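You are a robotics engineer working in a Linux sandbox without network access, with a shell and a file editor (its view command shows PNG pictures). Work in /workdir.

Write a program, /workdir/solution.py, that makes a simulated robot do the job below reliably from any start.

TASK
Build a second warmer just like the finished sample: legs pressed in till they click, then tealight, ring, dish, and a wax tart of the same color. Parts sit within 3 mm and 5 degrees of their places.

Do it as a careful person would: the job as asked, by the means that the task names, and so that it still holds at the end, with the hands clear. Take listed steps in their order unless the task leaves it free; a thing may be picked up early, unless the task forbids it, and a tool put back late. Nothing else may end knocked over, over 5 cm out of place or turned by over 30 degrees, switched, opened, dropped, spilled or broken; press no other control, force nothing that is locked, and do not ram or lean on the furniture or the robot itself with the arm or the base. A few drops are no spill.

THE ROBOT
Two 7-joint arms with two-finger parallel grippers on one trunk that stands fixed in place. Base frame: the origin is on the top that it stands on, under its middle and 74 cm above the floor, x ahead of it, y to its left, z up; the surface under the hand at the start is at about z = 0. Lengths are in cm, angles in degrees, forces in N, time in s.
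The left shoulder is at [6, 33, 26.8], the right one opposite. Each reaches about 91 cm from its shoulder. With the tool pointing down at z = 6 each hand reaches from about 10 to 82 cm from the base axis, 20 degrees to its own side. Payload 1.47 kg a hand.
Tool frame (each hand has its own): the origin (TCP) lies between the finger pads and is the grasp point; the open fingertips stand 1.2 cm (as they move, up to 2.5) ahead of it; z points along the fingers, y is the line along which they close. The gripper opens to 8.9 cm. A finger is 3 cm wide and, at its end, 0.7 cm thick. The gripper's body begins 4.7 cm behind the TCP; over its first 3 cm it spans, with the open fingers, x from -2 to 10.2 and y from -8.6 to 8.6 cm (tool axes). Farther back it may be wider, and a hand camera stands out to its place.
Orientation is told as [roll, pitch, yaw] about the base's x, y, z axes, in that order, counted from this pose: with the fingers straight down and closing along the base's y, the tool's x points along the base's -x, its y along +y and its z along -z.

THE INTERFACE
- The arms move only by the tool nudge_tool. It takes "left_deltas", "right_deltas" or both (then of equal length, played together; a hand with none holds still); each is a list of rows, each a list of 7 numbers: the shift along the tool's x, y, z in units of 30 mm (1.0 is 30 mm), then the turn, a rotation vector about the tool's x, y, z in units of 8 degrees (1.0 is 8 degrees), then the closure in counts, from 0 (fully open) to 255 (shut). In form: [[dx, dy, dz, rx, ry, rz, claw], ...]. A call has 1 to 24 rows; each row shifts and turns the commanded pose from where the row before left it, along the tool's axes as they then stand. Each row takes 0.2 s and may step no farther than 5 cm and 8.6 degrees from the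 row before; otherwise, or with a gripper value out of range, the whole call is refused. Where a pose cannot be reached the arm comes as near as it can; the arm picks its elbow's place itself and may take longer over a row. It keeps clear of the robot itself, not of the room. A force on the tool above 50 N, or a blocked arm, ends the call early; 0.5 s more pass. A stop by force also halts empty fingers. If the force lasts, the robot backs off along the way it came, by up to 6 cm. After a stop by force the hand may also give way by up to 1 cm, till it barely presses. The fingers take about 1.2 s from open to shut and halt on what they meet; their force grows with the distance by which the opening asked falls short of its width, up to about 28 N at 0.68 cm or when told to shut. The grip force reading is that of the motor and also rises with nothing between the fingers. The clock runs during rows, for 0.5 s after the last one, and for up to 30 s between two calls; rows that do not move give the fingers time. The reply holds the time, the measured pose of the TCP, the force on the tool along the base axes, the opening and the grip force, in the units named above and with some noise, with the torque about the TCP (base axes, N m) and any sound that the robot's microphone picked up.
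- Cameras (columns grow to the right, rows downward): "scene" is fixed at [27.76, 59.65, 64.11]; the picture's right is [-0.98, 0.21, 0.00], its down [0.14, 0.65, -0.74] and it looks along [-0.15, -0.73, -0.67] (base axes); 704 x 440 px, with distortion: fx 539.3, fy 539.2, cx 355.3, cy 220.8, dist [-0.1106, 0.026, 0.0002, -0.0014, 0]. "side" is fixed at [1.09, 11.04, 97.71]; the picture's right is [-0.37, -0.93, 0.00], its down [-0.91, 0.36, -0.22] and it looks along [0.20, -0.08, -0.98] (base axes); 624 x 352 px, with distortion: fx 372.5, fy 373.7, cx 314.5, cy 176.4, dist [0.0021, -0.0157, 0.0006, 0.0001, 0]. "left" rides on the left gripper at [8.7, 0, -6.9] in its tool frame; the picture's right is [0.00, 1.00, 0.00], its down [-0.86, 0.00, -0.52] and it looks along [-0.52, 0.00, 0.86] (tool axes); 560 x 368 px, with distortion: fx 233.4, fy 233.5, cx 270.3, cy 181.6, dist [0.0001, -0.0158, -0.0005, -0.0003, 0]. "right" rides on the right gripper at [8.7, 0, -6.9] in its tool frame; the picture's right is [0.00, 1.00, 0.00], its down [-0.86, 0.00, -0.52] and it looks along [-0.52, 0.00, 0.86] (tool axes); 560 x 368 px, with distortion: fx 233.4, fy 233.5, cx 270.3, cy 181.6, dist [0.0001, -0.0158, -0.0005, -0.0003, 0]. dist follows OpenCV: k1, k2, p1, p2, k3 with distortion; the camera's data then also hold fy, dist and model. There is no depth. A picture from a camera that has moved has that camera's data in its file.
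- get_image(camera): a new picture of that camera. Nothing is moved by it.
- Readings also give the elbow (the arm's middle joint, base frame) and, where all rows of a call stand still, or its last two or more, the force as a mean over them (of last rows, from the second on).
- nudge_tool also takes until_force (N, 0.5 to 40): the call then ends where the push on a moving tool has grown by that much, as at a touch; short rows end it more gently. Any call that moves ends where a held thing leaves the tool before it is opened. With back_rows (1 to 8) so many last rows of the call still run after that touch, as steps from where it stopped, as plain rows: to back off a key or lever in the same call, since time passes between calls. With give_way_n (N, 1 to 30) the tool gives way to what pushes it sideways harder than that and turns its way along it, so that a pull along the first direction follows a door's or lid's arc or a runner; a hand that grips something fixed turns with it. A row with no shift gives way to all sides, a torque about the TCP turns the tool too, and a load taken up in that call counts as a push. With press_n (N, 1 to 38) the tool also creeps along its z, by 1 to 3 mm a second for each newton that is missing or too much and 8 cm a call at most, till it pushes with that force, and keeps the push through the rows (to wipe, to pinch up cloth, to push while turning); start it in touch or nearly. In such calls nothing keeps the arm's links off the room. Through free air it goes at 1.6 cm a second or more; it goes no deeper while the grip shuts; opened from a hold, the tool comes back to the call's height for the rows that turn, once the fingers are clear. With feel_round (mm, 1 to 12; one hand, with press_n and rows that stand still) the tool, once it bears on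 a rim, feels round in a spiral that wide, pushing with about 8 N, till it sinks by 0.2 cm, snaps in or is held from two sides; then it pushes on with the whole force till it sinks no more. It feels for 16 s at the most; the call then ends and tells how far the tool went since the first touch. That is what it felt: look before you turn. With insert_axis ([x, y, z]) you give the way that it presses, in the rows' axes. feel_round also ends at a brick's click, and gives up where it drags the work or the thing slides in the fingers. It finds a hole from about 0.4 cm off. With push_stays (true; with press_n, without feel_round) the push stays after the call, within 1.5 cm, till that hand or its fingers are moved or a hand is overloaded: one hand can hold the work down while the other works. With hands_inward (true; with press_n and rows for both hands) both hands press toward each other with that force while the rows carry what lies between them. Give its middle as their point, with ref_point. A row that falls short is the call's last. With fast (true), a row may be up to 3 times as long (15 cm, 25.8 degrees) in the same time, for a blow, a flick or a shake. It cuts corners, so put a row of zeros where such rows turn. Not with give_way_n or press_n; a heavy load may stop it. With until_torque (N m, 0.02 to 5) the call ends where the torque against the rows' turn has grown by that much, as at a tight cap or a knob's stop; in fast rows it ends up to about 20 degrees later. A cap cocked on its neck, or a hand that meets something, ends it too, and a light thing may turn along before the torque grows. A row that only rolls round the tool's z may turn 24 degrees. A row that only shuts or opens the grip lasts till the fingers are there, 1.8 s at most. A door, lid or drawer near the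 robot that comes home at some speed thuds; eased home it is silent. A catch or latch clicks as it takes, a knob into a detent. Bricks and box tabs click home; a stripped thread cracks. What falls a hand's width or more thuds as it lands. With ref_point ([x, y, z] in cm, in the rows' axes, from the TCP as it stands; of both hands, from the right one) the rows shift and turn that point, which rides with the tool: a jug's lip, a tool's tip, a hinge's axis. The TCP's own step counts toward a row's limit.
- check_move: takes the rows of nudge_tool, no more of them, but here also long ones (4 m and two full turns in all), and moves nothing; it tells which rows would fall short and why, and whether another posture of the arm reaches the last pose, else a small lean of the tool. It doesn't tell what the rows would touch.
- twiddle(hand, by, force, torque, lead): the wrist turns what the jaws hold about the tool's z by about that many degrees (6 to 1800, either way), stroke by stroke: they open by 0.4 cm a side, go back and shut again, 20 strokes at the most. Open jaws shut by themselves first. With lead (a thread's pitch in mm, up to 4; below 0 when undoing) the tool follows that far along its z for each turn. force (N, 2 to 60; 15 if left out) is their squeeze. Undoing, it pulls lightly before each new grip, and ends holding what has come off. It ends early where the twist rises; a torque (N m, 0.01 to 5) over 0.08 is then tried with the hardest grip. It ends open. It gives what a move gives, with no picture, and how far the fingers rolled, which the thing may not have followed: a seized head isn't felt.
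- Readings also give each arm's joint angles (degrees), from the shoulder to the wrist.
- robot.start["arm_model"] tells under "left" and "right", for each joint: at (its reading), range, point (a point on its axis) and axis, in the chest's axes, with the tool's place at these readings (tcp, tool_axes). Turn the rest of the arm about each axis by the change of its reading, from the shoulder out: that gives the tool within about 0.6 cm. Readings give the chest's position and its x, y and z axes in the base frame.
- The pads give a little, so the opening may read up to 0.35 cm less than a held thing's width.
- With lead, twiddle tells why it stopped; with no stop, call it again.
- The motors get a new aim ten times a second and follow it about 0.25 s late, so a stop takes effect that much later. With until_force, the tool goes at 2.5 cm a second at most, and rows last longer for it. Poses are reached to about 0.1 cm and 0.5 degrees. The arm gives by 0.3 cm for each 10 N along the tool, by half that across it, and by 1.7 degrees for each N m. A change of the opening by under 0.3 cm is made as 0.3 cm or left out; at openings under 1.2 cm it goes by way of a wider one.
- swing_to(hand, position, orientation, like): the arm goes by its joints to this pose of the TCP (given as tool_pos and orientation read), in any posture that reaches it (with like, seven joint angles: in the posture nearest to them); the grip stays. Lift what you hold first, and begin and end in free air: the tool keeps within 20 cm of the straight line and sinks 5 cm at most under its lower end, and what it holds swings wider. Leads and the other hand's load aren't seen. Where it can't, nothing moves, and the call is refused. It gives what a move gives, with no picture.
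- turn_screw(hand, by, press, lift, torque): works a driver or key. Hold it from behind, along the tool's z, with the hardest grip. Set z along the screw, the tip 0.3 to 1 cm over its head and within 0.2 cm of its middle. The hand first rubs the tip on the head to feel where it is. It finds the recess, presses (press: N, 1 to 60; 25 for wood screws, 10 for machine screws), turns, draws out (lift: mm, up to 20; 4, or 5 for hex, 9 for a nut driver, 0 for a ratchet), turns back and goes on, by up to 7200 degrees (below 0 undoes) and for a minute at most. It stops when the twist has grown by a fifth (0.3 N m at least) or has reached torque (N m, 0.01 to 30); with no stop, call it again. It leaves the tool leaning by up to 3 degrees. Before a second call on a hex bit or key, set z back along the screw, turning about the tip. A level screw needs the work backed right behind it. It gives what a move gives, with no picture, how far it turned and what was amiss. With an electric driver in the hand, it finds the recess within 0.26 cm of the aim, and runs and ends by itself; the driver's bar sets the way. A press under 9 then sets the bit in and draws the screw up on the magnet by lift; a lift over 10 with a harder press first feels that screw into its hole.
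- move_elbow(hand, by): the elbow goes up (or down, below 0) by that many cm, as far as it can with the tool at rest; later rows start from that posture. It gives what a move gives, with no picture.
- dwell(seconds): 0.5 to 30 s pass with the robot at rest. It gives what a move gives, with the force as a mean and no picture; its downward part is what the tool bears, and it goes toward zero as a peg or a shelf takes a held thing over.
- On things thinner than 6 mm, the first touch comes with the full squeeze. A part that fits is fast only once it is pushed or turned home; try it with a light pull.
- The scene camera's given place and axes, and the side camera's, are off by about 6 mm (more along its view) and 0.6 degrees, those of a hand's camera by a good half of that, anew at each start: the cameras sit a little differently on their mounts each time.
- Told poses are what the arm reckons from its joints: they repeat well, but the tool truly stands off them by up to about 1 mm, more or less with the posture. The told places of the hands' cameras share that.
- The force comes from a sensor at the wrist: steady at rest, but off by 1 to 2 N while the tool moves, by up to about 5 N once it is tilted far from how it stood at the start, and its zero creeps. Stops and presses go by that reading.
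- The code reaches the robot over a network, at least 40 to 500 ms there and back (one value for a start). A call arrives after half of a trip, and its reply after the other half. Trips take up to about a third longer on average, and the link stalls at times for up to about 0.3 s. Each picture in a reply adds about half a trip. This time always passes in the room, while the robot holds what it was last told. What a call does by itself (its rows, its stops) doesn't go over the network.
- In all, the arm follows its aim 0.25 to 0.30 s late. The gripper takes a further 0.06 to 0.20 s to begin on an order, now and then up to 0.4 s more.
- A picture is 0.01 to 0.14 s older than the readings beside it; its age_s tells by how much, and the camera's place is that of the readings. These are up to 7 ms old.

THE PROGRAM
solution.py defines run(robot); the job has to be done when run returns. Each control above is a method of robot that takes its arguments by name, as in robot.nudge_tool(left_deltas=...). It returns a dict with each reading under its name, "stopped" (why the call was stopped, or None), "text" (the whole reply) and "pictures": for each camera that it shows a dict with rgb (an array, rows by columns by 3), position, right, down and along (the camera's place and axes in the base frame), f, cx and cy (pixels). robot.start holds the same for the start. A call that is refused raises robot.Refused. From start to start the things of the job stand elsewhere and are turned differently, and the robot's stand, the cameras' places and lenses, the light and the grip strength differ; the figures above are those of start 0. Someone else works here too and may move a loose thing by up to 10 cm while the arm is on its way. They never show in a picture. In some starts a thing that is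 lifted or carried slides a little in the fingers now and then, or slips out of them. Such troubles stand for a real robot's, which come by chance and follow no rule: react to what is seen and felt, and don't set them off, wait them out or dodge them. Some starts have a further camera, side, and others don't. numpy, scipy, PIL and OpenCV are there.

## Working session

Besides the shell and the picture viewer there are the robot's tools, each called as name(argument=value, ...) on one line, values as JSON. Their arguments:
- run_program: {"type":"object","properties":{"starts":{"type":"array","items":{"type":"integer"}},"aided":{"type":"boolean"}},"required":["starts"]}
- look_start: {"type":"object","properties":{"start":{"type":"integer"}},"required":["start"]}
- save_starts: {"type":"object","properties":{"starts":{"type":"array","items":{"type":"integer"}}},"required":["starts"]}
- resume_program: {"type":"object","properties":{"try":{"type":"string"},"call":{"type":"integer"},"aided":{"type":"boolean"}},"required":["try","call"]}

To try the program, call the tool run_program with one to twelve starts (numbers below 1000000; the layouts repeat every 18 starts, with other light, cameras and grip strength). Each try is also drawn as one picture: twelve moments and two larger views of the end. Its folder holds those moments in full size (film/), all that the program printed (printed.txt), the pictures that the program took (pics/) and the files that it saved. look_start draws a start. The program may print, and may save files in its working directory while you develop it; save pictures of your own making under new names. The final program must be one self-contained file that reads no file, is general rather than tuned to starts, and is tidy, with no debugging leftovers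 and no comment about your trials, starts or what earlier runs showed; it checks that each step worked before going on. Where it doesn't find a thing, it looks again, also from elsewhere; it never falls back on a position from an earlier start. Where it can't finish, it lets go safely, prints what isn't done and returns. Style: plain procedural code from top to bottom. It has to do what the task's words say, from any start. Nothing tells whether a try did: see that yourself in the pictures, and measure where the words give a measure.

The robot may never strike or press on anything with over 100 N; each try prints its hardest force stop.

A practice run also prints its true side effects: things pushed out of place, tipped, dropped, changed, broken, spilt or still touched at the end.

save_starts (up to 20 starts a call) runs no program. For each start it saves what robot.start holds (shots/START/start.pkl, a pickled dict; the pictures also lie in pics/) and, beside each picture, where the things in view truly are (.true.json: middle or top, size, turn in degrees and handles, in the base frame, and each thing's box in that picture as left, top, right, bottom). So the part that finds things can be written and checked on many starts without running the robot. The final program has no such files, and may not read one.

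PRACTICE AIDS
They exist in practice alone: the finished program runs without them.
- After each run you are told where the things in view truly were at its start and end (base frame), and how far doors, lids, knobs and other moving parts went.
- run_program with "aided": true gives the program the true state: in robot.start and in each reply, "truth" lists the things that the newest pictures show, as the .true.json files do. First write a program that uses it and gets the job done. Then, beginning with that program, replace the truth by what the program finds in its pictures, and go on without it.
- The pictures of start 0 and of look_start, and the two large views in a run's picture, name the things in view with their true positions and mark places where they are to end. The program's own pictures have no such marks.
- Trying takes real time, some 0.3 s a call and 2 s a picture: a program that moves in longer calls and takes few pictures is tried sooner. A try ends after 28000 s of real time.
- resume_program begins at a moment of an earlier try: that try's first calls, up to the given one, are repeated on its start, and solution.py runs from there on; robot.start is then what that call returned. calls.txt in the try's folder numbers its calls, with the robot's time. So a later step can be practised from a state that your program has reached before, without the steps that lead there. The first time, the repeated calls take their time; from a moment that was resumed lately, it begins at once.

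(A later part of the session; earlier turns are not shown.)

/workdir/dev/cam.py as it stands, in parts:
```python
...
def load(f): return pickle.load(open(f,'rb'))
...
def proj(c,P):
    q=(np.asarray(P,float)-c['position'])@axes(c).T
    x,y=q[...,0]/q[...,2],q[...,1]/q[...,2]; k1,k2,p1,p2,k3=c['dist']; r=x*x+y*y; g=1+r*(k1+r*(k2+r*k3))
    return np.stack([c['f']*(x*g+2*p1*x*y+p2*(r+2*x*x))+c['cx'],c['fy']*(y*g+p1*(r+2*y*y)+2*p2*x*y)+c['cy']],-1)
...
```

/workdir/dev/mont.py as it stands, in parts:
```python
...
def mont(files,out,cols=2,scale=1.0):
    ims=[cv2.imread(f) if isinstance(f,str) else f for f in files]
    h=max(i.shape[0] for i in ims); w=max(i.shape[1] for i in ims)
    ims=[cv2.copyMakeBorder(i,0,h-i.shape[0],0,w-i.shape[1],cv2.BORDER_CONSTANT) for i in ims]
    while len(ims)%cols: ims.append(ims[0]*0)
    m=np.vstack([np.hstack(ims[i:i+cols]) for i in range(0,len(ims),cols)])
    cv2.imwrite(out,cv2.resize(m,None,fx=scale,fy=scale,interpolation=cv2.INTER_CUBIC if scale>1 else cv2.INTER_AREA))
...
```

```bash
cd /workdir; cat dev/t_collect.py; cat dev/cam.py; cat dev/mont.py; cat tr.py
```

```text
import pickle
SURVEY=[(34,8,0),(36,40,150),(34,24,210),(30,50,270)]
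def gripper_points(width):
    half, tip = width / 2, tip_length(width)
    points = [(x, half + y, z) for x in (-1.6, 0, 1.6) for y, z in ((0, tip), (0.7, tip), (1.4, tip - 1.3), (2, -1.5))]
    points += [(x, y, -4.7) for x in (-2, 0.4, 2.8) for y in (0, 1.8, 3.6, 5.3)]
    points += [(0, min(half + 5.1, 8.6), -4.5), (0, half + 3.5, -3), (-5.6, 1.6, -8), (5.5, 0, -10)]
    points += [(7.7, 1.4, -7.3), (10, 1.4, -6.3), (11.2, 1.4, -8.2)]
    points += [(x, y, z) for x, y in ((-5, 0), (-3.5, 5.5), (3.5, 5.5), (5, 0)) for z in (-12, -19, -27)]
    points = np.array(points, float)
    return np.vstack([points, points * [1, -1, 1]])
def clearance(pose,width,obs):
    P=pose[0]+gripper_points(width)@pose[1].T
    return np.maximum(np.hypot(P[:,None,0]-obs[:,0],P[:,None,1]-obs[:,1])-obs[:,2],P[:,None,2]-obs[:,3]).min()
def run(robot):
    now.robot,now.reading=robot,robot.start
    for h in HANDS: now.aim[h]=measured(h); now.claw[h]=0
    out=[]; T={}
    def snap(h,tag):
        r=robot.get_image(camera=h); p=dict(r['pictures'][h]); p['rgb']=np.array(p['rgb']); p['hand']=h; p['truth']=r.get('truth'); p['tag']=tag; p['tool']=measured(h); p['opening']=opening(h); out.append(p)
        for t in p['truth']:
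            if 'size' in t: T[t['name']+(str(t['centre']) if 'brass' in t['name'] else '')]=t
    for h in HANDS:
        move(h,[(np.r_[now.aim[h][0][:2],36.],now.aim[h][1])])
    for h in HANDS:
        make_room(h)
        for x,y,yaw in SURVEY:
            travel(h,(np.array([x,y*SIDE[h],38.]),tool_axes(yaw*SIDE[h],25))); snap(h,'survey')
    obs=[]
    for n,t in T.items():
        if n=='leaflet':
            for a in np.linspace(-16,16,5): obs.append([*(np.array(t['centre'])+heading(t['yaw'])*a)[:2],9,27])
        elif t['size'][0]<20: obs.append([*t['centre'][:2],max(t['size'][:2])/2,t['foot_top_z'][1]])
    obs=np.array(obs)
    def view(hands,target,dist,wind,tag,width):
        C=[]
        for h in hands:
            for yaw in range(0,360,15):
                for lean in (0,15,30,-15):
                  for d in (dist,dist+5):
                    R=tool_axes(yaw,lean); pose=(np.array(target)-R@(CAMERA_AT+CAMERA_ALONG*d),R)
                    c=strain(h,pose)+abs(lean)/15+(d-dist)/4+abs(wrist_wind(h,pose)-wind)/30
                    if c<9 and clearance(pose,width,obs)>2: C.append((c,h,pose))
        for c,h,pose in sorted(C,key=lambda c:c[0])[:8]:
            if in_reach(h,[pose]):
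                if abs(opening(h)-width)>0.3: set_opening(h,width)
                travel(h,pose); snap(h,tag); return h
        print('no view',hands,tag,wind)
    B=np.r_[T['warmer base']['centre'][:2],2.4]
    for h in ('left','right'):
        for wind,d in ((50,17),(135,24),(225,17),(310,24)): view([h],B,d,wind,'base',8.87)
    leg=[t for n,t in T.items() if 'brass' in n][1]
    for tag,t,z,w in (('leg',leg,6,3),('tealight',T['tall tealight'],1.6,5.2),('ring',T['warmer ring'],1,4.2),('dish',T['warmer dish'],2.6,7.5),('tart',T['pink wax tart'],1.7,4.5)):
        h=view(HANDS,np.r_[t['centre'][:2],z],24,130,tag,w)
        if h: view([h],np.r_[t['centre'][:2],z],17,230,tag,w)
    view(HANDS,np.r_[T['sample warmer']['centre'][:2],15],22,80,'sample',8.87)
    print(now.reading['t'])
    pickle.dump(out,open('data.pkl','wb'))
import numpy as np, cv2, pickle, sys
sys.path.insert(0,'/workdir/dev')
from mont import mont
def load(f): return pickle.load(open(f,'rb'))
def axes(c): return np.array([c['right'],c['down'],c['along']],float)
def proj(c,P):
    q=(np.asarray(P,float)-c['position'])@axes(c).T
    x,y=q[...,0]/q[...,2],q[...,1]/q[...,2]; k1,k2,p1,p2,k3=c['dist']; r=x*x+y*y; g=1+r*(k1+r*(k2+r*k3))
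    return np.stack([c['f']*(x*g+2*p1*x*y+p2*(r+2*x*x))+c['cx'],c['fy']*(y*g+p1*(r+2*y*y)+2*p2*x*y)+c['cy']],-1)
def back(c,uv,z=None):
    K=np.array([[c['f'],0,c['cx']],[0,c['fy'],c['cy']],[0,0,1]])
    n=cv2.undistortPoints(np.array(uv,float).reshape(-1,1,2),K,np.array(c['dist'],float)).reshape(-1,2)
    d=np.c_[n,np.ones(len(n))]@axes(c)
    if z is None: return d
    return c['position']+d*((z-c['position'][2])/d[:,2])[:,None]
def plane(c,o,u,v,half,n=700):
    t=np.linspace(-half,half,n); P=np.array(o)+t[None,:,None]*np.array(u)+t[:,None,None]*np.array(v)
    uv=proj(c,P).astype(np.float32); im=cv2.remap(c['rgb'][...,::-1].copy(),uv[...,0],uv[...,1],cv2.INTER_CUBIC)
    im=(255*(im/255.)**0.7).astype(np.uint8)
    for k in range(-int(half),int(half)+1):
        p=int(round((k+half)/(2*half)*(n-1))); o2=im.copy()
        cv2.line(o2,(p,0),(p,n),(255,0,0),1); cv2.line(o2,(0,p),(n,p),(255,0,0),1); im=cv2.addWeighted(im,0.65,o2,0.35,0)
        cv2.putText(im,str(k),(p+2,12),0,0.4,(0,0,255)); cv2.putText(im,str(k),(2,p-2),0,0.4,(0,0,255))
    return im
import cv2,numpy as np,sys
def mont(files,out,cols=2,scale=1.0):
    ims=[cv2.imread(f) if isinstance(f,str) else f for f in files]
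    h=max(i.shape[0] for i in ims); w=max(i.shape[1] for i in ims)
    ims=[cv2.copyMakeBorder(i,0,h-i.shape[0],0,w-i.shape[1],cv2.BORDER_CONSTANT) for i in ims]
    while len(ims)%cols: ims.append(ims[0]*0)
    m=np.vstack([np.hstack(ims[i:i+cols]) for i in range(0,len(ims),cols)])
    cv2.imwrite(out,cv2.resize(m,None,fx=scale,fy=scale,interpolation=cv2.INTER_CUBIC if scale>1 else cv2.INTER_AREA))
if __name__=='__main__': mont(sys.argv[4:],sys.argv[1],int(sys.argv[2]),float(sys.argv[3]))
import json,glob
def truth(s):
    T={}
    for f in glob.glob(f'/workdir/shots/{s}/pics/*.true.json'):
        for t in json.load(open(f))['things']:
            if 'size' in t: T[(t['name'],tuple(t['centre']))]=t
    return list(T.values())
```

```bash
cd /workdir; cat > /tmp/a.py <<'E'
import sys; sys.path.insert(0,'dev')
from cam import *
D=load('runs/011_start0/data.pkl')
print(len(D),[ (d['tag'],d['hand'][0]) for d in D])
print(D[0].keys()); 
for t in D[0]['truth']: print(t)
for s in (0,4):
    D=load(f'runs/011_start{s}/data.pkl')
    mont([d['rgb'][...,::-1].copy() for d in D if d['tag']=='survey'],f'/tmp/sv{s}.png',3,1)
E
python3 /tmp/a.py
```

```text
27 [('survey', 'r'), ('survey', 'r'), ('survey', 'r'), ('survey', 'r'), ('survey', 'l'), ('survey', 'l'), ('survey', 'l'), ('survey', 'l'), ('base', 'l'), ('base', 'l'), ('base', 'l'), ('base', 'l'), ('base', 'r'), ('base', 'r'), ('base', 'r'), ('base', 'r'), ('leg', 'r'), ('leg', 'r'), ('tealight', 'l'), ('tealight', 'l'), ('ring', 'r'), ('ring', 'r'), ('dish', 'r'), ('dish', 'r'), ('tart', 'l'), ('tart', 'l'), ('sample', 'l')]
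dict_keys(['position', 'right', 'down', 'along', 'f', 'cx', 'cy', 'fy', 'dist', 'model', 'age_s', 'rgb', 'hand', 'truth', 'tag', 'tool', 'opening'])
{'name': 'warmer base', 'centre': [24.7, -0.1, 1.2], 'size': [11.0, 11.0, 2.4], 'yaw': -92.0, 'tilt': 0, 'foot_top_z': [0.0, 2.4]}
{'name': 'tall tealight', 'centre': [10.3, 1.0, 1.1], 'size': [3.8, 3.8, 2.1], 'yaw': -114.0, 'tilt': 0, 'foot_top_z': [0.0, 2.1]}
{'name': 'warmer ring', 'centre': [31.0, -15.9, 0.4], 'size': [9.0, 9.0, 0.8], 'yaw': 140.0, 'tilt': 0, 'foot_top_z': [0.0, 0.8]}
{'name': 'warmer dish', 'centre': [19.8, -37.2, 1.3], 'size': [6.0, 6.0, 2.6], 'yaw': -32.0, 'tilt': 0, 'foot_top_z': [0.0, 2.6]}
{'name': 'pink wax tart', 'centre': [18.0, 19.6, 0.9], 'size': [3.0, 3.0, 1.7], 'yaw': -168.0, 'tilt': 0, 'foot_top_z': [0.0, 1.7]}
{'name': 'brass leg', 'centre': [42.2, 18.3, 5.9], 'size': [1.6, 1.6, 9.2], 'yaw': -115.0, 'tilt': 0, 'foot_top_z': [1.3, 10.5]}
{'name': 'brass leg', 'centre': [40.2, 13.8, 5.9], 'size': [1.6, 1.6, 9.2], 'yaw': -115.0, 'tilt': 0, 'foot_top_z': [1.3, 10.5]}
{'name': 'brass leg', 'centre': [38.1, 9.3, 5.9], 'size': [1.6, 1.6, 9.2], 'yaw': -115.0, 'tilt': 0, 'foot_top_z': [1.3, 10.5]}
{'name': 'sample warmer', 'centre': [40.0, -2.0, 7.7], 'size': [12.0, 12.0, 15.4], 'yaw': -90.0, 'tilt': 0, 'foot_top_z': [0.0, 15.4]}
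{'name': 'ring rest', 'centre': [21.5, -17.0, 0.5], 'size': [7.6, 10.0, 1.0], 'yaw': -90.0, 'tilt': 0, 'foot_top_z': [0.0, 1.0]}
{'name': 'green wax tart', 'centre': [29.0, -27.0, 0.9], 'size': [3.0, 3.0, 1.7], 'yaw': -90.0, 'tilt': 0, 'foot_top_z': [0.0, 1.7]}
{'name': 'leg block', 'centre': [40.2, 13.8, 1.0], 'size': [15.0, 5.0, 2.0], 'yaw': -115.0, 'tilt': 0, 'foot_top_z': [0.0, 2.0]}
```

View /tmp/sv0.png

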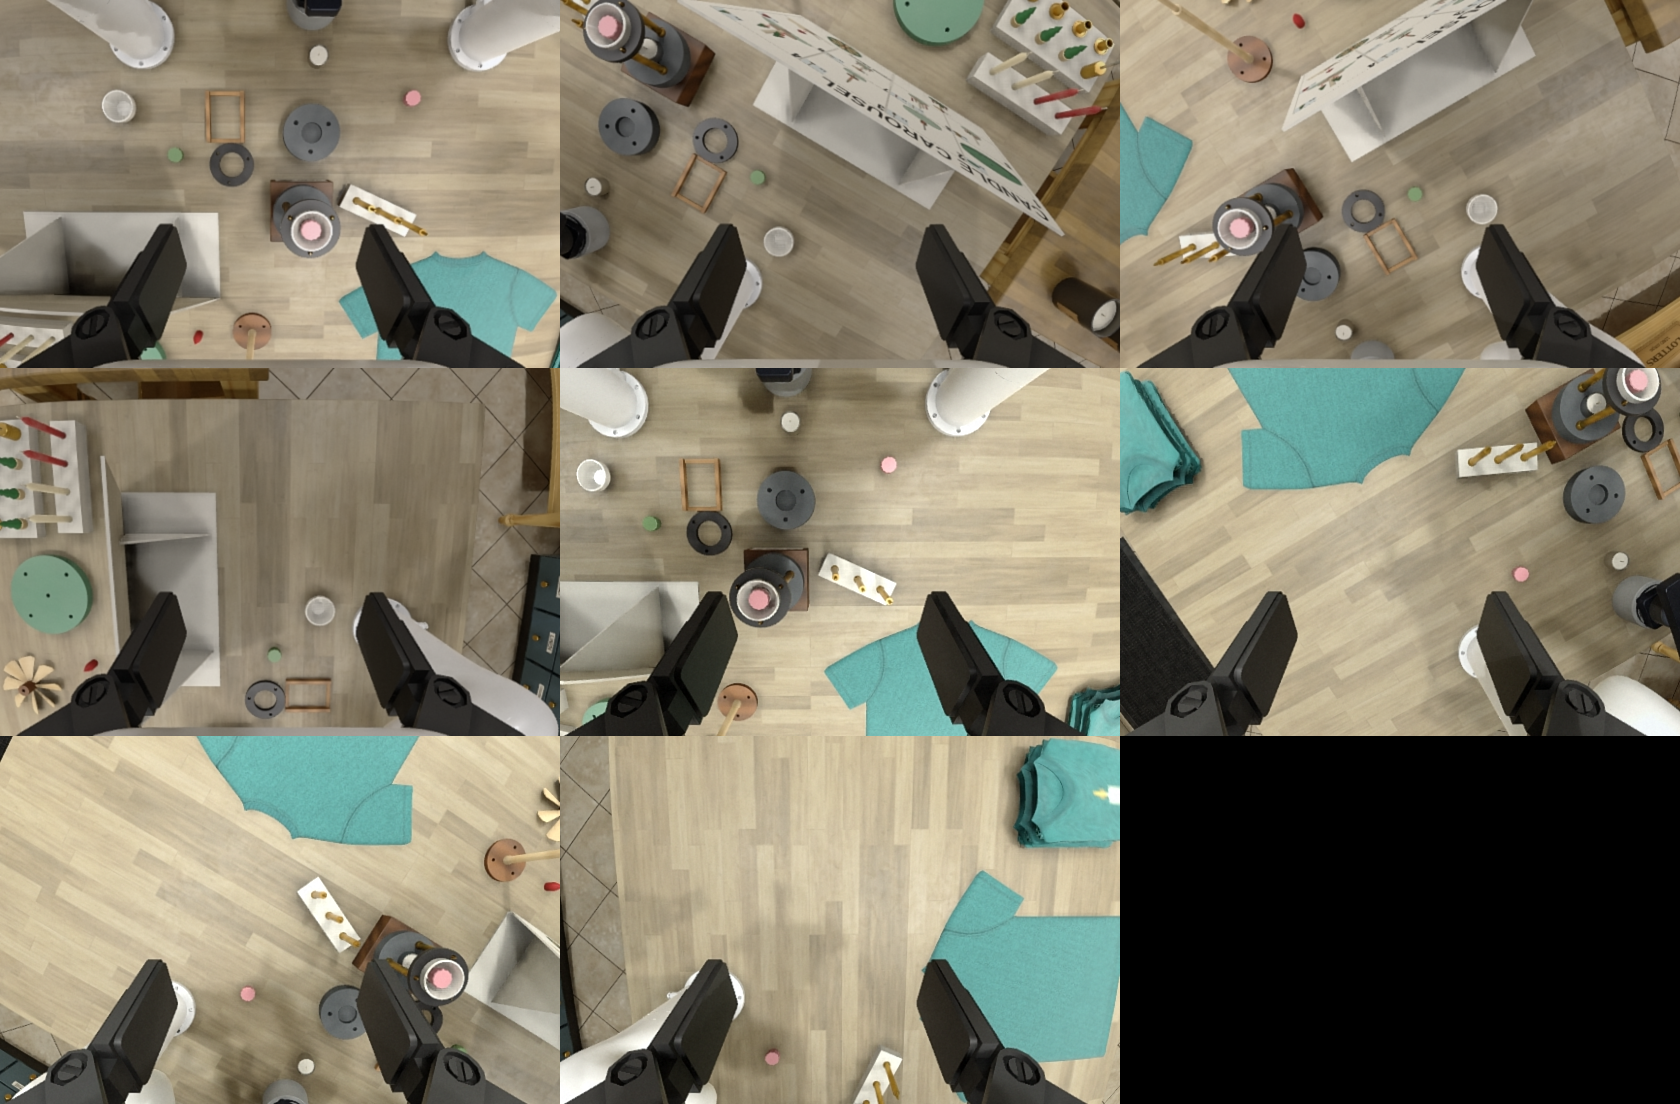

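```bash
cd /workdir; cat > /tmp/a.py <<'E'
import sys; sys.path.insert(0,'dev')
from cam import *
D=load('runs/011_start4/data.pkl')
ims=[d['rgb'][...,::-1].copy() for d in D if d['tag']!='survey']
mont([ims[i] for i in (0,5,8,9,10,11,13,15,17,18)][:9],f'/tmp/c.png',3,1)
E
python3 /tmp/a.py
```

```text
(no output)
```

View /tmp/c.png

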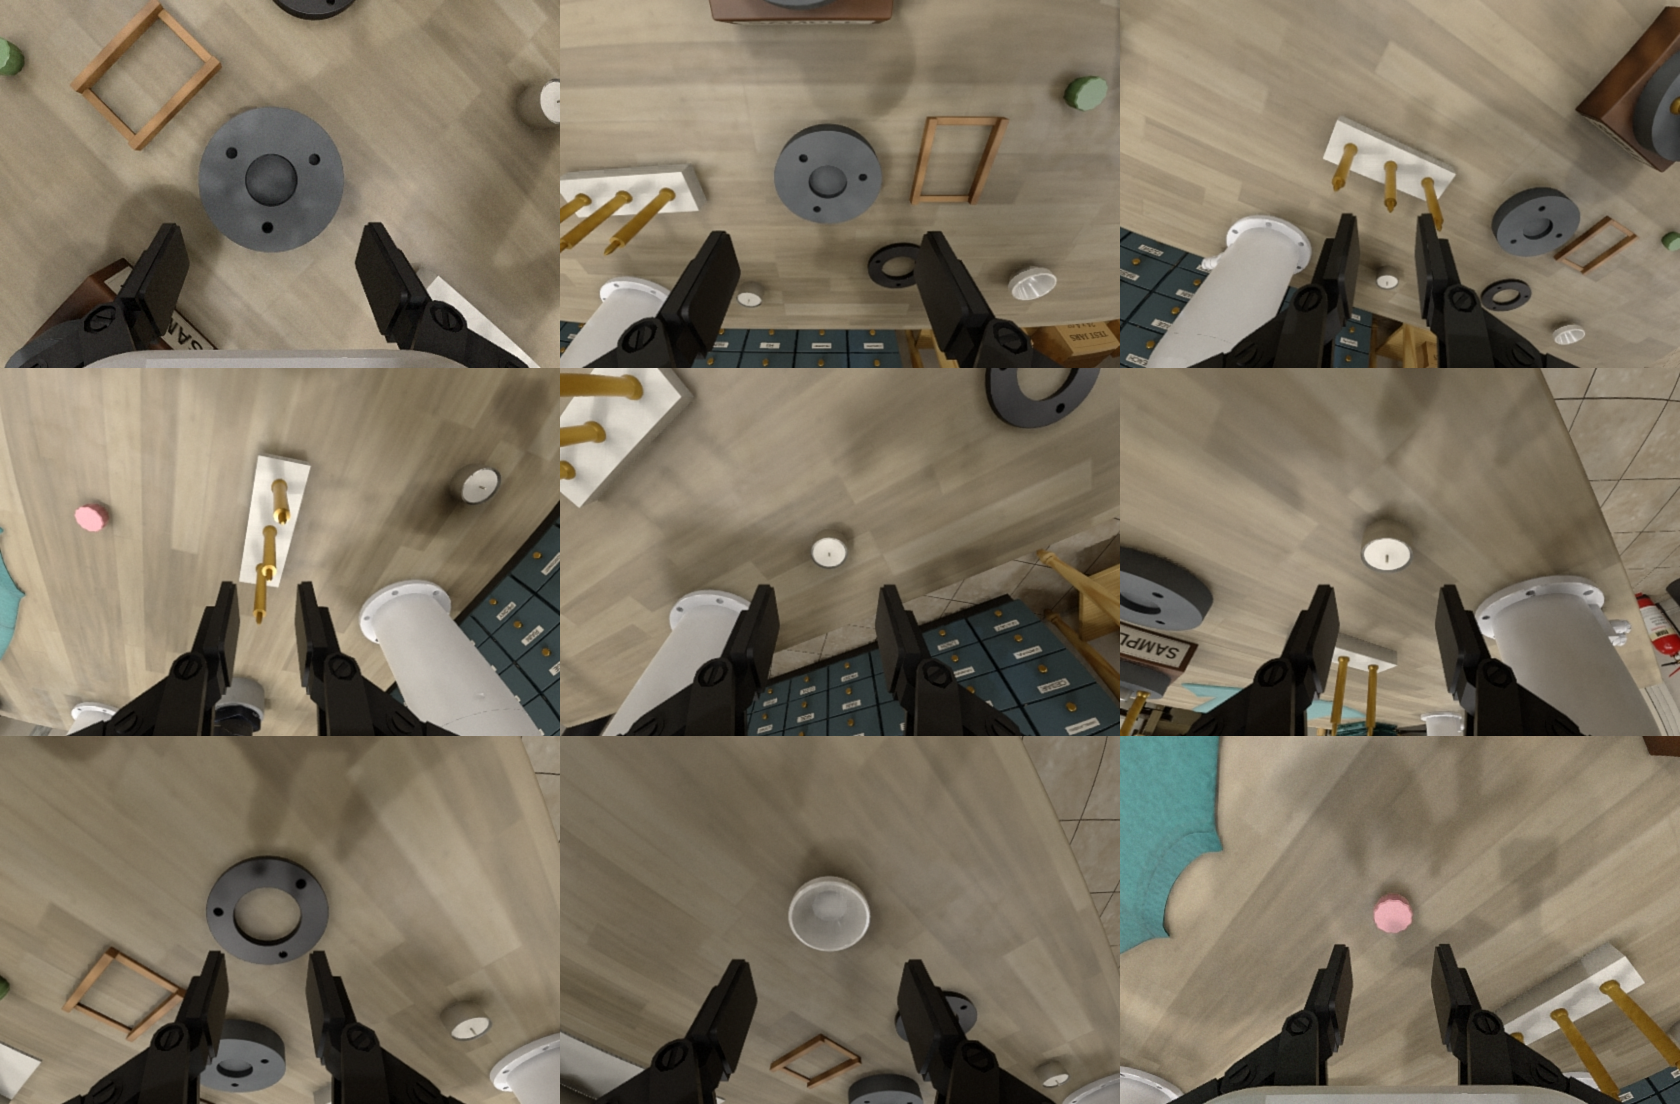

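run_program(starts=[9,10,11,12,13,14,15,16,17], aided=true)

```text
start 9: the program ran to its end; ended at 213 s after 106 calls; force stops 0; side effects: none; picture: runs/012_start9/film.png
truly, at the start (base frame, cm): warmer base middle [19.1, 4.6, 1.2], turned -39.0 degrees; tall tealight middle [46.2, 10.4, 1.1], turned 165.0 degrees; warmer ring middle [19.3, -13.5, 1.0], turned 46.0 degrees; warmer dish middle [17.4, -29.9, 1.3], turned -34.0 degrees; pink wax tart middle [24.1, 16.6, 0.9], turned -165.0 degrees; brass leg middle [34.7, 20.4, 5.9], turned -96.0 degrees; brass leg middle [34.1, 15.5, 5.9], turned -96.0 degrees; brass leg middle [33.6, 10.5, 5.9], turned -96.0 degrees; sample warmer middle [45.0, -2.0, 7.7], turned -90.0 degrees; ring rest middle [26.5, -17.0, 0.5], turned -90.0 degrees; green wax tart middle [34.0, -27.0, 0.9], turned -90.0 degrees; carousel turntable middle [73.0, -12.0, 10.3], turned 90.0 degrees; leg block middle [34.1, 15.5, 1.0], turned -96.0 degrees; leaflet middle [55.6, -40.0, 13.3], turned 90.0 degrees
truly, at the end (base frame, cm): warmer base middle [19.1, 4.6, 1.2], turned -39.0 degrees; tall tealight middle [46.2, 10.4, 1.1], turned 165.0 degrees; warmer ring middle [19.3, -13.5, 1.0], turned 46.0 degrees; warmer dish middle [17.4, -29.9, 1.3], turned -34.0 degrees; pink wax tart middle [24.1, 16.6, 0.9], turned -165.0 degrees; brass leg middle [34.7, 20.4, 5.9], turned -96.0 degrees; brass leg middle [34.1, 15.5, 5.9], turned -96.0 degrees; brass leg middle [33.6, 10.5, 5.9], turned -96.0 degrees; sample warmer middle [45.0, -2.0, 7.7], turned -90.0 degrees; leg block middle [34.1, 15.5, 1.0], turned -96.0 degrees; ring rest middle [26.5, -17.0, 0.5], turned -90.0 degrees; green wax tart middle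 [34.0, -27.0, 0.9], turned -90.0 degrees; carousel turntable middle [73.0, -12.0, 10.3], turned 90.0 degrees; leaflet middle [55.6, -40.0, 13.3], turned 90.0 degrees
212.3

start 10: the program ran to its end; ended at 240 s after 121 calls; force stops 0; side effects: none; picture: runs/012_start10/film.png
truly, at the start (base frame, cm): warmer base middle [22.7, -28.5, 1.2], turned 145.0 degrees; tall tealight middle [25.1, 7.9, 1.1], turned 4.0 degrees; warmer ring middle [14.9, -14.9, 0.4], turned 88.0 degrees; warmer dish middle [9.9, 9.1, 1.3], turned -162.0 degrees; pink wax tart middle [18.9, 18.7, 0.9], turned -1.0 degrees; brass leg middle [37.6, 31.1, 5.9], turned -101.0 degrees; brass leg middle [36.6, 26.2, 5.9], turned -101.0 degrees; brass leg middle [35.6, 21.3, 5.9], turned -101.0 degrees; sample warmer middle [45.0, 3.0, 7.7], turned -90.0 degrees; leaflet middle [55.6, -35.0, 13.3], turned 90.0 degrees; green wax tart middle [34.0, -22.0, 0.9], turned -90.0 degrees; ring rest middle [26.5, -12.0, 0.5], turned -90.0 degrees; leg block middle [36.6, 26.2, 1.0], turned -101.0 degrees
truly, at the end (base frame, cm): warmer base middle [22.7, -28.5, 1.2], turned 145.0 degrees; tall tealight middle [25.1, 7.9, 1.1], turned 4.0 degrees; warmer ring middle [14.9, -14.9, 0.4], turned 88.0 degrees; warmer dish middle [9.9, 9.1, 1.3], turned -162.0 degrees; pink wax tart middle [18.9, 18.7, 0.9], turned -1.0 degrees; brass leg middle [37.6, 31.1, 5.9], turned -101.0 degrees; brass leg middle [36.6, 26.2, 5.9], turned -101.0 degrees; brass leg middle [35.6, 21.3, 5.9], turned -101.0 degrees; sample warmer middle [45.0, 3.0, 7.7], turned -90.0 degrees; leg block middle [36.6, 26.2, 1.0], turned -101.0 degrees; ring rest middle [26.5, -12.0, 0.5], turned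 -90.0 degrees; green wax tart middle [34.0, -22.0, 0.9], turned -90.0 degrees; carousel turntable middle [73.0, -7.0, 10.3], turned 90.0 degrees
239.3

start 11: the program crashed; ended at 177 s after 91 calls; force stops 0; side effects: none; picture: runs/012_start11/film.png
truly, at the start (base frame, cm): warmer base middle [24.2, -8.1, 1.2], turned 5.0 degrees; tall tealight middle [24.8, 5.4, 1.1], turned -36.0 degrees; warmer ring middle [38.1, -26.7, 0.4], turned 52.0 degrees; warmer dish middle [23.6, -46.9, 1.3], turned 127.0 degrees; pink wax tart middle [52.5, 12.6, 0.9], turned -79.0 degrees; brass leg middle [33.1, 16.3, 5.9], turned -79.0 degrees; brass leg middle [34.0, 11.4, 5.9], turned -79.0 degrees; brass leg middle [35.0, 6.5, 5.9], turned -79.0 degrees; sample warmer middle [45.0, -12.0, 7.7], turned -90.0 degrees; leg block middle [34.0, 11.4, 1.0], turned -79.0 degrees; ring rest middle [26.5, -27.0, 0.5], turned -90.0 degrees; green wax tart middle [34.0, -37.0, 0.9], turned -90.0 degrees; leaflet middle [55.6, -50.0, 13.3], turned 90.0 degrees; carousel turntable middle [73.0, -22.0, 10.3], turned 90.0 degrees; teal party t-shirt middle [76.4, 23.0, 0.2], its own corners (two of the hem, then the upper outer ends) [[99.5, 39.7, 0.2], [99.5, 6.4, 0.2], [64.9, -2.2, 0.3], [64.9, 48.2, 0.3]], the middle of its top edge [56.1, 23.0, 0.2], 100% lying open
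truly, at the end (base frame, cm): warmer base middle [24.2, -8.1, 1.2], turned 5.0 degrees; tall tealight middle [24.8, 5.4, 1.1], turned -36.0 degrees; warmer ring middle [38.1, -26.7, 0.4], turned 52.0 degrees; warmer dish middle [23.6, -46.9, 1.3], turned 127.0 degrees; pink wax tart middle [52.5, 12.6, 0.9], turned -79.0 degrees; brass leg middle [33.1, 16.3, 5.9], turned -79.0 degrees; brass leg middle [34.0, 11.4, 5.9], turned -79.0 degrees; brass leg middle [35.0, 6.5, 5.9], turned -79.0 degrees; leg block middle [34.0, 11.4, 1.0], turned -79.0 degrees; sample warmer middle [45.0, -12.0, 7.7], turned -90.0 degrees; teal party t-shirt middle [76.4, 23.0, 0.2], its own corners (two of the hem, then the upper outer ends) [[99.5, 39.7, 0.2], [99.5, 6.4, 0.2], [64.9, -2.2, 0.3], [64.9, 48.2, 0.3]], the middle of its top edge [56.1, 23.0, 0.2], 100% lying open; carousel turntable middle [73.0, -22.0, 10.3], turned 90.0 degrees; green wax tart middle [34.0, -37.0, 0.9], turned -90.0 degrees
Traceback (most recent call last):
  File "solution.py", line 268, in run
    h=view(HANDS,np.r_[t['centre'][:2],z],24,130,tag,w)
  File "solution.py", line 261, in view
    travel(h,pose); snap(h,tag); return h
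    ~~~~~~^^^^^^^^
  File "solution.py", line 200, in travel
    raise Setback(f"the {hand} arm was stopped on its way")
<run_path>.Setback: the left arm was stopped on its way

start 12: the program ran to its end; ended at 196 s after 117 calls; force stops 0; side effects: none; picture: runs/012_start12/film.png
truly, at the start (base frame, cm): warmer base middle [16.9, -15.2, 1.2], turned 12.0 degrees; tall tealight middle [21.3, 2.8, 1.1], turned 84.0 degrees; warmer ring middle [22.6, -30.3, 1.1], turned 53.0 degrees; warmer dish middle [14.9, -49.0, 1.3], turned 7.0 degrees; pink wax tart middle [54.4, -6.0, 0.9], turned -179.0 degrees; brass leg middle [32.6, 4.2, 5.9], turned -73.0 degrees; brass leg middle [34.1, -0.6, 5.9], turned -73.0 degrees; brass leg middle [35.6, -5.3, 5.9], turned -73.0 degrees; sample warmer middle [45.0, -17.0, 7.7], turned -90.0 degrees; leg block middle [34.1, -0.6, 1.0], turned -73.0 degrees; leaflet middle [55.6, -55.0, 13.3], turned 90.0 degrees; green wax tart middle [34.0, -42.0, 0.9], turned -90.0 degrees; ring rest middle [26.5, -32.0, 0.5], turned -90.0 degrees; carousel turntable middle [73.0, -27.0, 10.3], turned 90.0 degrees; teal party t-shirt middle [76.4, 18.0, 0.2], its own corners (two of the hem, then the upper outer ends) [[99.5, 34.7, 0.2], [99.5, 1.4, 0.2], [64.9, -7.2, 0.3], [64.9, 43.2, 0.3]], the middle of its top edge [56.1, 18.0, 0.2], 100% lying open
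truly, at the end (base frame, cm): warmer base middle [16.9, -15.2, 1.2], turned 12.0 degrees; tall tealight middle [21.3, 2.8, 1.1], turned 84.0 degrees; warmer ring middle [22.6, -30.3, 1.1], turned 53.0 degrees; warmer dish middle [14.9, -49.0, 1.3], turned 7.0 degrees; pink wax tart middle [54.4, -6.0, 0.9], turned -179.0 degrees; brass leg middle [32.6, 4.2, 5.9], turned -73.0 degrees; brass leg middle [34.1, -0.6, 5.9], turned -73.0 degrees; brass leg middle [35.6, -5.3, 5.9], turned -73.0 degrees; sample warmer middle [45.0, -17.0, 7.7], turned -90.0 degrees; leg block middle [34.1, -0.6, 1.0], turned -73.0 degrees; ring rest middle [26.5, -32.0, 0.5], turned -90.0 degrees; green wax tart middle [34.0, -42.0, 0.9], turned -90.0 degrees; carousel turntable middle [73.0, -27.0, 10.3], turned 90.0 degrees
no view ['left'] base 135
no view ['left'] base 225
196.3

start 13: the program crashed; ended at 97 s after 44 calls; force stops 0; side effects: none; picture: runs/012_start13/film.png
truly, at the start (base frame, cm): warmer base middle [17.0, -2.4, 1.2], turned 124.0 degrees; tall tealight middle [27.6, 11.8, 1.1], turned 169.0 degrees; warmer ring middle [20.9, -23.3, 1.4], turned 92.0 degrees; warmer dish middle [24.2, -38.7, 1.3], turned 100.0 degrees; pink wax tart middle [21.3, -13.5, 0.9], turned -163.0 degrees; brass leg middle [42.0, 14.0, 5.9], turned -93.0 degrees; brass leg middle [41.7, 9.0, 5.9], turned -93.0 degrees; brass leg middle [41.4, 4.0, 5.9], turned -93.0 degrees; sample warmer middle [45.0, -7.0, 7.7], turned -90.0 degrees; leg block middle [41.7, 9.0, 1.0], turned -93.0 degrees; leaflet middle [55.6, -45.0, 13.3], turned 90.0 degrees; green wax tart middle [34.0, -32.0, 0.9], turned -90.0 degrees; carousel turntable middle [73.0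, -17.0, 10.3], turned 90.0 degrees; ring rest middle [17.3, -24.5, 0.5], turned -70.0 degrees
truly, at the end (base frame, cm): warmer base middle [17.0, -2.4, 1.2], turned 124.0 degrees; tall tealight middle [27.6, 11.8, 1.1], turned 169.0 degrees; warmer ring middle [20.9, -23.3, 1.4], turned 92.0 degrees; warmer dish middle [24.2, -38.7, 1.3], turned 100.0 degrees; pink wax tart middle [21.3, -13.5, 0.9], turned -163.0 degrees; brass leg middle [42.0, 14.0, 5.9], turned -93.0 degrees; brass leg middle [41.7, 9.0, 5.9], turned -93.0 degrees; brass leg middle [41.4, 4.0, 5.9], turned -93.0 degrees; ring rest middle [17.3, -24.5, 0.5], turned -70.0 degrees; leg block middle [41.7, 9.0, 1.0], turned -93.0 degrees; sample warmer middle [45.0, -7.0, 7.7], turned -90.0 degrees; green wax tart middle [34.0, -32.0, 0.9], turned -90.0 degrees
Traceback (most recent call last):
  File "solution.py", line 265, in run
    for wind,d in ((50,17),(135,24),(225,17),(310,24)): view([h],B,d,wind,'base',8.87)
                                                        ~~~~^^^^^^^^^^^^^^^^^^^^^^^^^^
  File "solution.py", line 261, in view
    travel(h,pose); snap(h,tag); return h
    ~~~~~~^^^^^^^^
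  File "solution.py", line 200, in travel
    raise Setback(f"the {hand} arm was stopped on its way")
<run_path>.Setback: the right arm was stopped on its way

start 14: the program ran to its end; ended at 239 s after 108 calls; force stops 0; side effects: none; picture: runs/012_start14/film.png
truly, at the start (base frame, cm): warmer base middle [22.2, -2.1, 1.2], turned -156.0 degrees; tall tealight middle [15.3, 9.6, 1.1], turned 96.0 degrees; warmer ring middle [21.9, -25.1, 1.4], turned 17.0 degrees; warmer dish middle [25.3, -44.4, 1.3], turned -142.0 degrees; pink wax tart middle [43.1, 7.1, 0.9], turned 33.0 degrees; brass leg middle [34.0, 19.1, 5.9], turned -129.0 degrees; brass leg middle [30.8, 15.3, 5.9], turned -129.0 degrees; brass leg middle [27.7, 11.4, 5.9], turned -129.0 degrees; leg block middle [30.8, 15.3, 1.0], turned -129.0 degrees; sample warmer middle [45.0, -7.0, 7.7], turned -90.0 degrees; green wax tart middle [34.0, -32.0, 0.9], turned -90.0 degrees; leaflet middle [55.6, -45.0, 13.3], turned 90.0 degrees; ring rest middle [19.8, -25.1, 0.5], turned -111.0 degrees; carousel turntable middle [73.0, -17.0, 10.3], turned 90.0 degrees
truly, at the end (base frame, cm): warmer base middle [22.2, -2.1, 1.2], turned -156.0 degrees; tall tealight middle [15.3, 9.6, 1.1], turned 96.0 degrees; warmer ring middle [21.9, -25.1, 1.4], turned 17.0 degrees; warmer dish middle [25.3, -44.4, 1.3], turned -142.0 degrees; pink wax tart middle [43.1, 7.1, 0.9], turned 33.0 degrees; brass leg middle [34.0, 19.1, 5.9], turned -129.0 degrees; brass leg middle [30.8, 15.3, 5.9], turned -129.0 degrees; brass leg middle [27.7, 11.4, 5.9], turned -129.0 degrees; sample warmer middle [45.0, -7.0, 7.7], turned -90.0 degrees; green wax tart middle [34.0, -32.0,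 0.9], turned -90.0 degrees; leg block middle [30.8, 15.3, 1.0], turned -129.0 degrees; ring rest middle [19.8, -25.1, 0.5], turned -111.0 degrees; carousel turntable middle [73.0, -17.0, 10.3], turned 90.0 degrees; leaflet middle [55.6, -45.0, 13.3], turned 90.0 degrees
237.9

start 15: the program ran to its end; ended at 256 s after 125 calls; force stops 0; side effects: none; picture: runs/012_start15/film.png
truly, at the start (base frame, cm): warmer base middle [19.8, -20.5, 1.2], turned 8.0 degrees; tall tealight middle [11.6, 13.3, 1.1], turned -83.0 degrees; warmer ring middle [28.4, -36.2, 1.1], turned -18.0 degrees; warmer dish middle [20.3, -58.5, 1.3], turned -158.0 degrees; pink wax tart middle [6.5, -6.3, 0.9], turned 123.0 degrees; brass leg middle [21.9, 3.1, 5.9], turned -100.0 degrees; brass leg middle [21.0, -1.8, 5.9], turned -100.0 degrees; brass leg middle [20.1, -6.8, 5.9], turned -100.0 degrees; leaflet middle [50.6, -60.0, 13.3], turned 90.0 degrees; green wax tart middle [29.0, -47.0, 0.9], turned -90.0 degrees; sample warmer middle [40.0, -22.0, 7.7], turned -90.0 degrees; ring rest middle [33.4, -35.6, 0.5], turned -67.0 degrees; leg block middle [21.0, -1.8, 1.0], turned -100.0 degrees; carousel turntable middle [68.0, -32.0, 10.3], turned 90.0 degrees; cream chime candle middle [69.0, -75.7, 5.8], turned 90.0 degrees
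truly, at the end (base frame, cm): warmer base middle [19.8, -20.5, 1.2], turned 8.0 degrees; tall tealight middle [11.6, 13.3, 1.1], turned -83.0 degrees; warmer ring middle [28.4, -36.2, 1.1], turned -18.0 degrees; warmer dish middle [20.3, -58.5, 1.3], turned -158.0 degrees; pink wax tart middle [6.5, -6.3, 0.9], turned 123.0 degrees; brass leg middle [21.9, 3.1, 5.9], turned -100.0 degrees; brass leg middle [21.0, -1.8, 5.9], turned -100.0 degrees; brass leg middle [20.1, -6.8, 5.9], turned -100.0 degrees; sample warmer middle [40.0, -22.0, 7.7], turned -90.0 degrees; ring rest middle [33.4, -35.6, 0.5], turned -67.0 degrees; leg block middle [21.0, -1.8, 1.0], turned -100.0 degrees; green wax tart middle [29.0, -47.0, 0.9], turned -90.0 degrees; carousel turntable middle [68.0, -32.0, 10.3], turned 90.0 degrees
no view ['left'] base 135
no view ['left'] base 225
255.1

start 16: the program ran to its end; ended at 205 s after 110 calls; force stops 0; side effects: none; picture: runs/012_start16/film.png
truly, at the start (base frame, cm): warmer base middle [16.9, -11.5, 1.2], turned -58.0 degrees; tall tealight middle [24.3, 11.5, 1.1], turned -87.0 degrees; warmer ring middle [24.9, -32.5, 1.4], turned 163.0 degrees; warmer dish middle [22.9, -53.0, 1.3], turned 150.0 degrees; pink wax tart middle [44.2, -2.5, 0.9], turned 167.0 degrees; brass leg middle [30.2, -2.2, 5.9], turned -82.0 degrees; brass leg middle [30.9, -7.2, 5.9], turned -82.0 degrees; brass leg middle [31.6, -12.1, 5.9], turned -82.0 degrees; sample warmer middle [45.0, -17.0, 7.7], turned -90.0 degrees; leg block middle [30.9, -7.2, 1.0], turned -82.0 degrees; leaflet middle [55.6, -55.0, 13.3], turned 90.0 degrees; green wax tart middle [34.0, -42.0, 0.9], turned -90.0 degrees; ring rest middle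 [21.9, -34.5, 0.5], turned -108.0 degrees; carousel turntable middle [73.0, -27.0, 10.3], turned 90.0 degrees; teal party t-shirt middle [76.4, 18.0, 0.2], its own corners (two of the hem, then the upper outer ends) [[99.5, 34.7, 0.2], [99.5, 1.4, 0.2], [64.9, -7.2, 0.3], [64.9, 43.2, 0.3]], the middle of its top edge [56.1, 18.0, 0.2], 100% lying open
truly, at the end (base frame, cm): warmer base middle [16.9, -11.5, 1.2], turned -58.0 degrees; tall tealight middle [24.3, 11.5, 1.1], turned -87.0 degrees; warmer ring middle [24.9, -32.5, 1.4], turned 163.0 degrees; warmer dish middle [22.9, -53.0, 1.3], turned 150.0 degrees; pink wax tart middle [44.2, -2.5, 0.9], turned 167.0 degrees; brass leg middle [30.2, -2.2, 5.9], turned -82.0 degrees; brass leg middle [30.9, -7.2, 5.9], turned -82.0 degrees; brass leg middle [31.6, -12.1, 5.9], turned -82.0 degrees; sample warmer middle [45.0, -17.0, 7.7], turned -90.0 degrees; leg block middle [30.9, -7.2, 1.0], turned -82.0 degrees; green wax tart middle [34.0, -42.0, 0.9], turned -90.0 degrees; carousel turntable middle [73.0, -27.0, 10.3], turned 90.0 degrees; ring rest middle [21.9, -34.5, 0.5], turned -108.0 degrees
204.6

start 17: the program ran to its end; ended at 213 s after 130 calls; force stops 0; side effects: none; picture: runs/012_start17/film.png
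truly, at the start (base frame, cm): warmer base middle [28.4, -33.0, 1.2], turned -178.0 degrees; tall tealight middle [14.5, -17.5, 1.1], turned -173.0 degrees; warmer ring middle [62.5, -52.3, 0.4], turned 156.0 degrees; warmer dish middle [38.3, -52.1, 1.3], turned -168.0 degrees; pink wax tart middle [29.9, 3.1, 0.9], turned 136.0 degrees; brass leg middle [29.6, -16.0, 5.9], turned -39.0 degrees; brass leg middle [33.5, -19.2, 5.9], turned -39.0 degrees; brass leg middle [37.4, -22.3, 5.9], turned -39.0 degrees; sample warmer middle [50.9, -15.6, 7.7], turned -45.0 degrees; ring rest middle [48.4, -39.2, 0.5], turned -45.0 degrees; leg block middle [33.5, -19.2, 1.0], turned -39.0 degrees; green wax tart middle [60.8, -41.0, 0.9], turned -45.0 degrees; carousel turntable middle [77.8, -2.8, 10.3], turned 135.0 degrees; teal party t-shirt middle [48.3, 31.4, 0.2], its own corners (two of the hem, then the upper outer ends) [[53.0, 59.5, 0.2], [76.5, 36.0, 0.2], [58.1, 5.4, 0.3], [22.4, 41.1, 0.3]], the middle of its top edge [34.0, 17.0, 0.2], 100% lying open
truly, at the end (base frame, cm): warmer base middle [28.4, -33.0, 1.2], turned -178.0 degrees; tall tealight middle [14.5, -17.5, 1.1], turned -173.0 degrees; warmer ring middle [62.5, -52.3, 0.4], turned 156.0 degrees; warmer dish middle [38.3, -52.1, 1.3], turned -168.0 degrees; pink wax tart middle [29.9, 3.1, 0.9], turned 136.0 degrees; brass leg middle [29.6, -16.0, 5.9], turned -39.0 degrees; brass leg middle [33.5, -19.2, 5.9], turned -39.0 degrees; brass leg middle [37.4, -22.3, 5.9], turned -39.0 degrees; sample warmer middle [50.9, -15.6, 7.7], turned -45.0 degrees; leg block middle [33.5, -19.2, 1.0], turned -39.0 degrees; ring rest middle [48.4, -39.2, 0.5], turned -45.0 degrees; carousel turntable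 middle [77.8, -2.8, 10.3], turned 135.0 degrees; green wax tart middle [60.8, -41.0, 0.9], turned -45.0 degrees
no view ['left'] base 135
no view ['left'] base 225
no view ['left'] base 310
213.1
```

```bash
cd /workdir; ls runs/012_start11; tail -n 6 runs/012_start11/calls.txt | cut -c1-900; echo; tail -n 6 runs/012_start13/calls.txt | cut -c1-900
```

```text
calls.txt
film
film.png
pics
printed.txt
solution.py
86 168.2 s nudge_tool
87 169.3 s move_elbow
88 169.4 s check_move
89 170.7 s nudge_tool
90 176.1 s nudge_tool
91 177.0 s nudge_tool

39 81.3 s get_image
40 86.3 s nudge_tool
41 88.0 s move_elbow
42 88.1 s check_move
43 93.5 s nudge_tool
44 96.9 s nudge_tool
```

```bash
cd /workdir; cp solution.py dev/collect_solution.py; cat > solution.py <<'E'
def run(robot):
    print(robot.start['text'][:1500])
E
```

```text
(no output)
```

resume_program(try="012_start13", call=44)

```text
start 13: the program ran to its end; ended at 97 s after 0 calls; force stops 0; side effects: none; picture: runs/013_start13/film.png
truly, at the start (base frame, cm): warmer base middle [17.0, -2.4, 1.2], turned 124.0 degrees; tall tealight middle [27.6, 11.8, 1.1], turned 169.0 degrees; warmer ring middle [20.9, -23.3, 1.4], turned 92.0 degrees; warmer dish middle [24.2, -38.7, 1.3], turned 100.0 degrees; pink wax tart middle [21.3, -13.5, 0.9], turned -163.0 degrees; brass leg middle [42.0, 14.0, 5.9], turned -93.0 degrees; brass leg middle [41.7, 9.0, 5.9], turned -93.0 degrees; brass leg middle [41.4, 4.0, 5.9], turned -93.0 degrees; sample warmer middle [45.0, -7.0, 7.7], turned -90.0 degrees; leg block middle [41.7, 9.0, 1.0], turned -93.0 degrees; leaflet middle [55.6, -45.0, 13.3], turned 90.0 degrees; green wax tart middle [34.0, -32.0, 0.9], turned -90.0 degrees; carousel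 turntable middle [73.0, -17.0, 10.3], turned 90.0 degrees; ring rest middle [17.3, -24.5, 0.5], turned -70.0 degrees
truly, at the end (base frame, cm): warmer base middle [17.0, -2.4, 1.2], turned 124.0 degrees; tall tealight middle [27.6, 11.8, 1.1], turned 169.0 degrees; warmer ring middle [20.9, -23.3, 1.4], turned 92.0 degrees; warmer dish middle [24.2, -38.7, 1.3], turned 100.0 degrees; pink wax tart middle [21.3, -13.5, 0.9], turned -163.0 degrees; brass leg middle [42.0, 14.0, 5.9], turned -93.0 degrees; brass leg middle [41.7, 9.0, 5.9], turned -93.0 degrees; brass leg middle [41.4, 4.0, 5.9], turned -93.0 degrees; ring rest middle [17.3, -24.5, 0.5], turned -70.0 degrees; leg block middle [41.7, 9.0, 1.0], turned -93.0 degrees; sample warmer middle [45.0, -7.0, 7.7], turned -90.0 degrees; green wax tart middle [34.0, -32.0, 0.9], turned -90.0 degrees
t: 96.9
left_tool_pos: [20.07, 61.96, 31.91]
left_orientation: [-0.1, -0.1, -130.1]
left_ft_force: [-0.2, 0.1, 0.4]
left_wrist_torque: [-0.02, -0.02, 0.02]
left_gripper_width: 8.89
left_grasp_force: 0.1
left_joint angles: [-50.4, -31.3, -10.4, 130.2, -5.5, 80.8, -8.5]
left_elbow: [-1.6, 25.31, 54.5]
right_tool_pos: [16.41, -2.42, 10.12]
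right_orientation: [0.0, 0.4, 15.4]
right_ft_force: [-0.5, 0.1, 0.0]
right_wrist_torque: [0.01, -0.09, 0.0]
right_gripper_width: 8.89
right_grasp_force: 0.0
right_joint angles: [40.2, -18.3, 32.5, 156.1, 15.5, 40.8, -136.0]
right_elbow: [0.39, -34.1, 56.01]
right joints allow a turn about the tool's z of: [350.0, -40.0]
chest position: [-0.0, -0.01, 26.79]
chest axes: [[1.0, 0.0, 0.0], [0.0, 1.0, 0.0], [0.0, 0.0, 1.0]]
```

```bash
cd /workdir; cp dev/collect_solution.py solution.py; cat > dev/ds.py <<'E'
import sys,glob,pickle,numpy as np
sys.path.insert(0,'/workdir/dev')
from cam import *
def starts(): return sorted((int(f.split('start')[1].split('/')[0]),f) for f in glob.glob('/workdir/runs/01[124]_start*/data.pkl'))
def data(s): return load(dict(starts())[s])
def things(D,tags=None):
    T={}
    for d in D:
        if tags and d['tag'] not in tags: continue
        for t in d['truth']:
            if 'size' in t: T[t['name']+(str(t['centre']) if 'brass' in t['name'] else '')]=t
    return T
def crop(d,P,half,n=120):
    uv=proj(d,P); dist=np.dot(np.array(P)-d['position'],d['along']); r=half*d['f']/dist
    if dist<1 or not(0<uv[0]<560 and 0<uv[1]<368): return None
    M=np.array([[2*r/n,0,uv[0]-r],[0,2*r/n,uv[1]-r]])
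    return cv2.warpAffine(d['rgb'][...,::-1].copy(),M,(n,n),flags=cv2.INTER_CUBIC|cv2.WARP_INVERSE_MAP)
E
cat > /tmp/a.py <<'E'
import sys; sys.path.insert(0,'dev')
from ds import *
rows=[]
for s,f in starts():
    D=load(f)
    for tag,name,z,half in (('tealight','tall tealight',1,3.3),('dish','warmer dish',1.5,4.5),('tart','pink wax tart',1,2.6)):
        ds=[d for d in D if d['tag']==tag]
        for k in range(2):
            im=None
            if k<len(ds):
                t=things([ds[k]]).get(name)
                if t: im=crop(ds[k],[*t['centre'][:2],z],half,130)
            rows.append(im if im is not None else np.zeros((130,130,3),np.uint8))
mont(rows,'/tmp/c.png',12,1)
E
python3 /tmp/a.py
```

```text
(no output)
```

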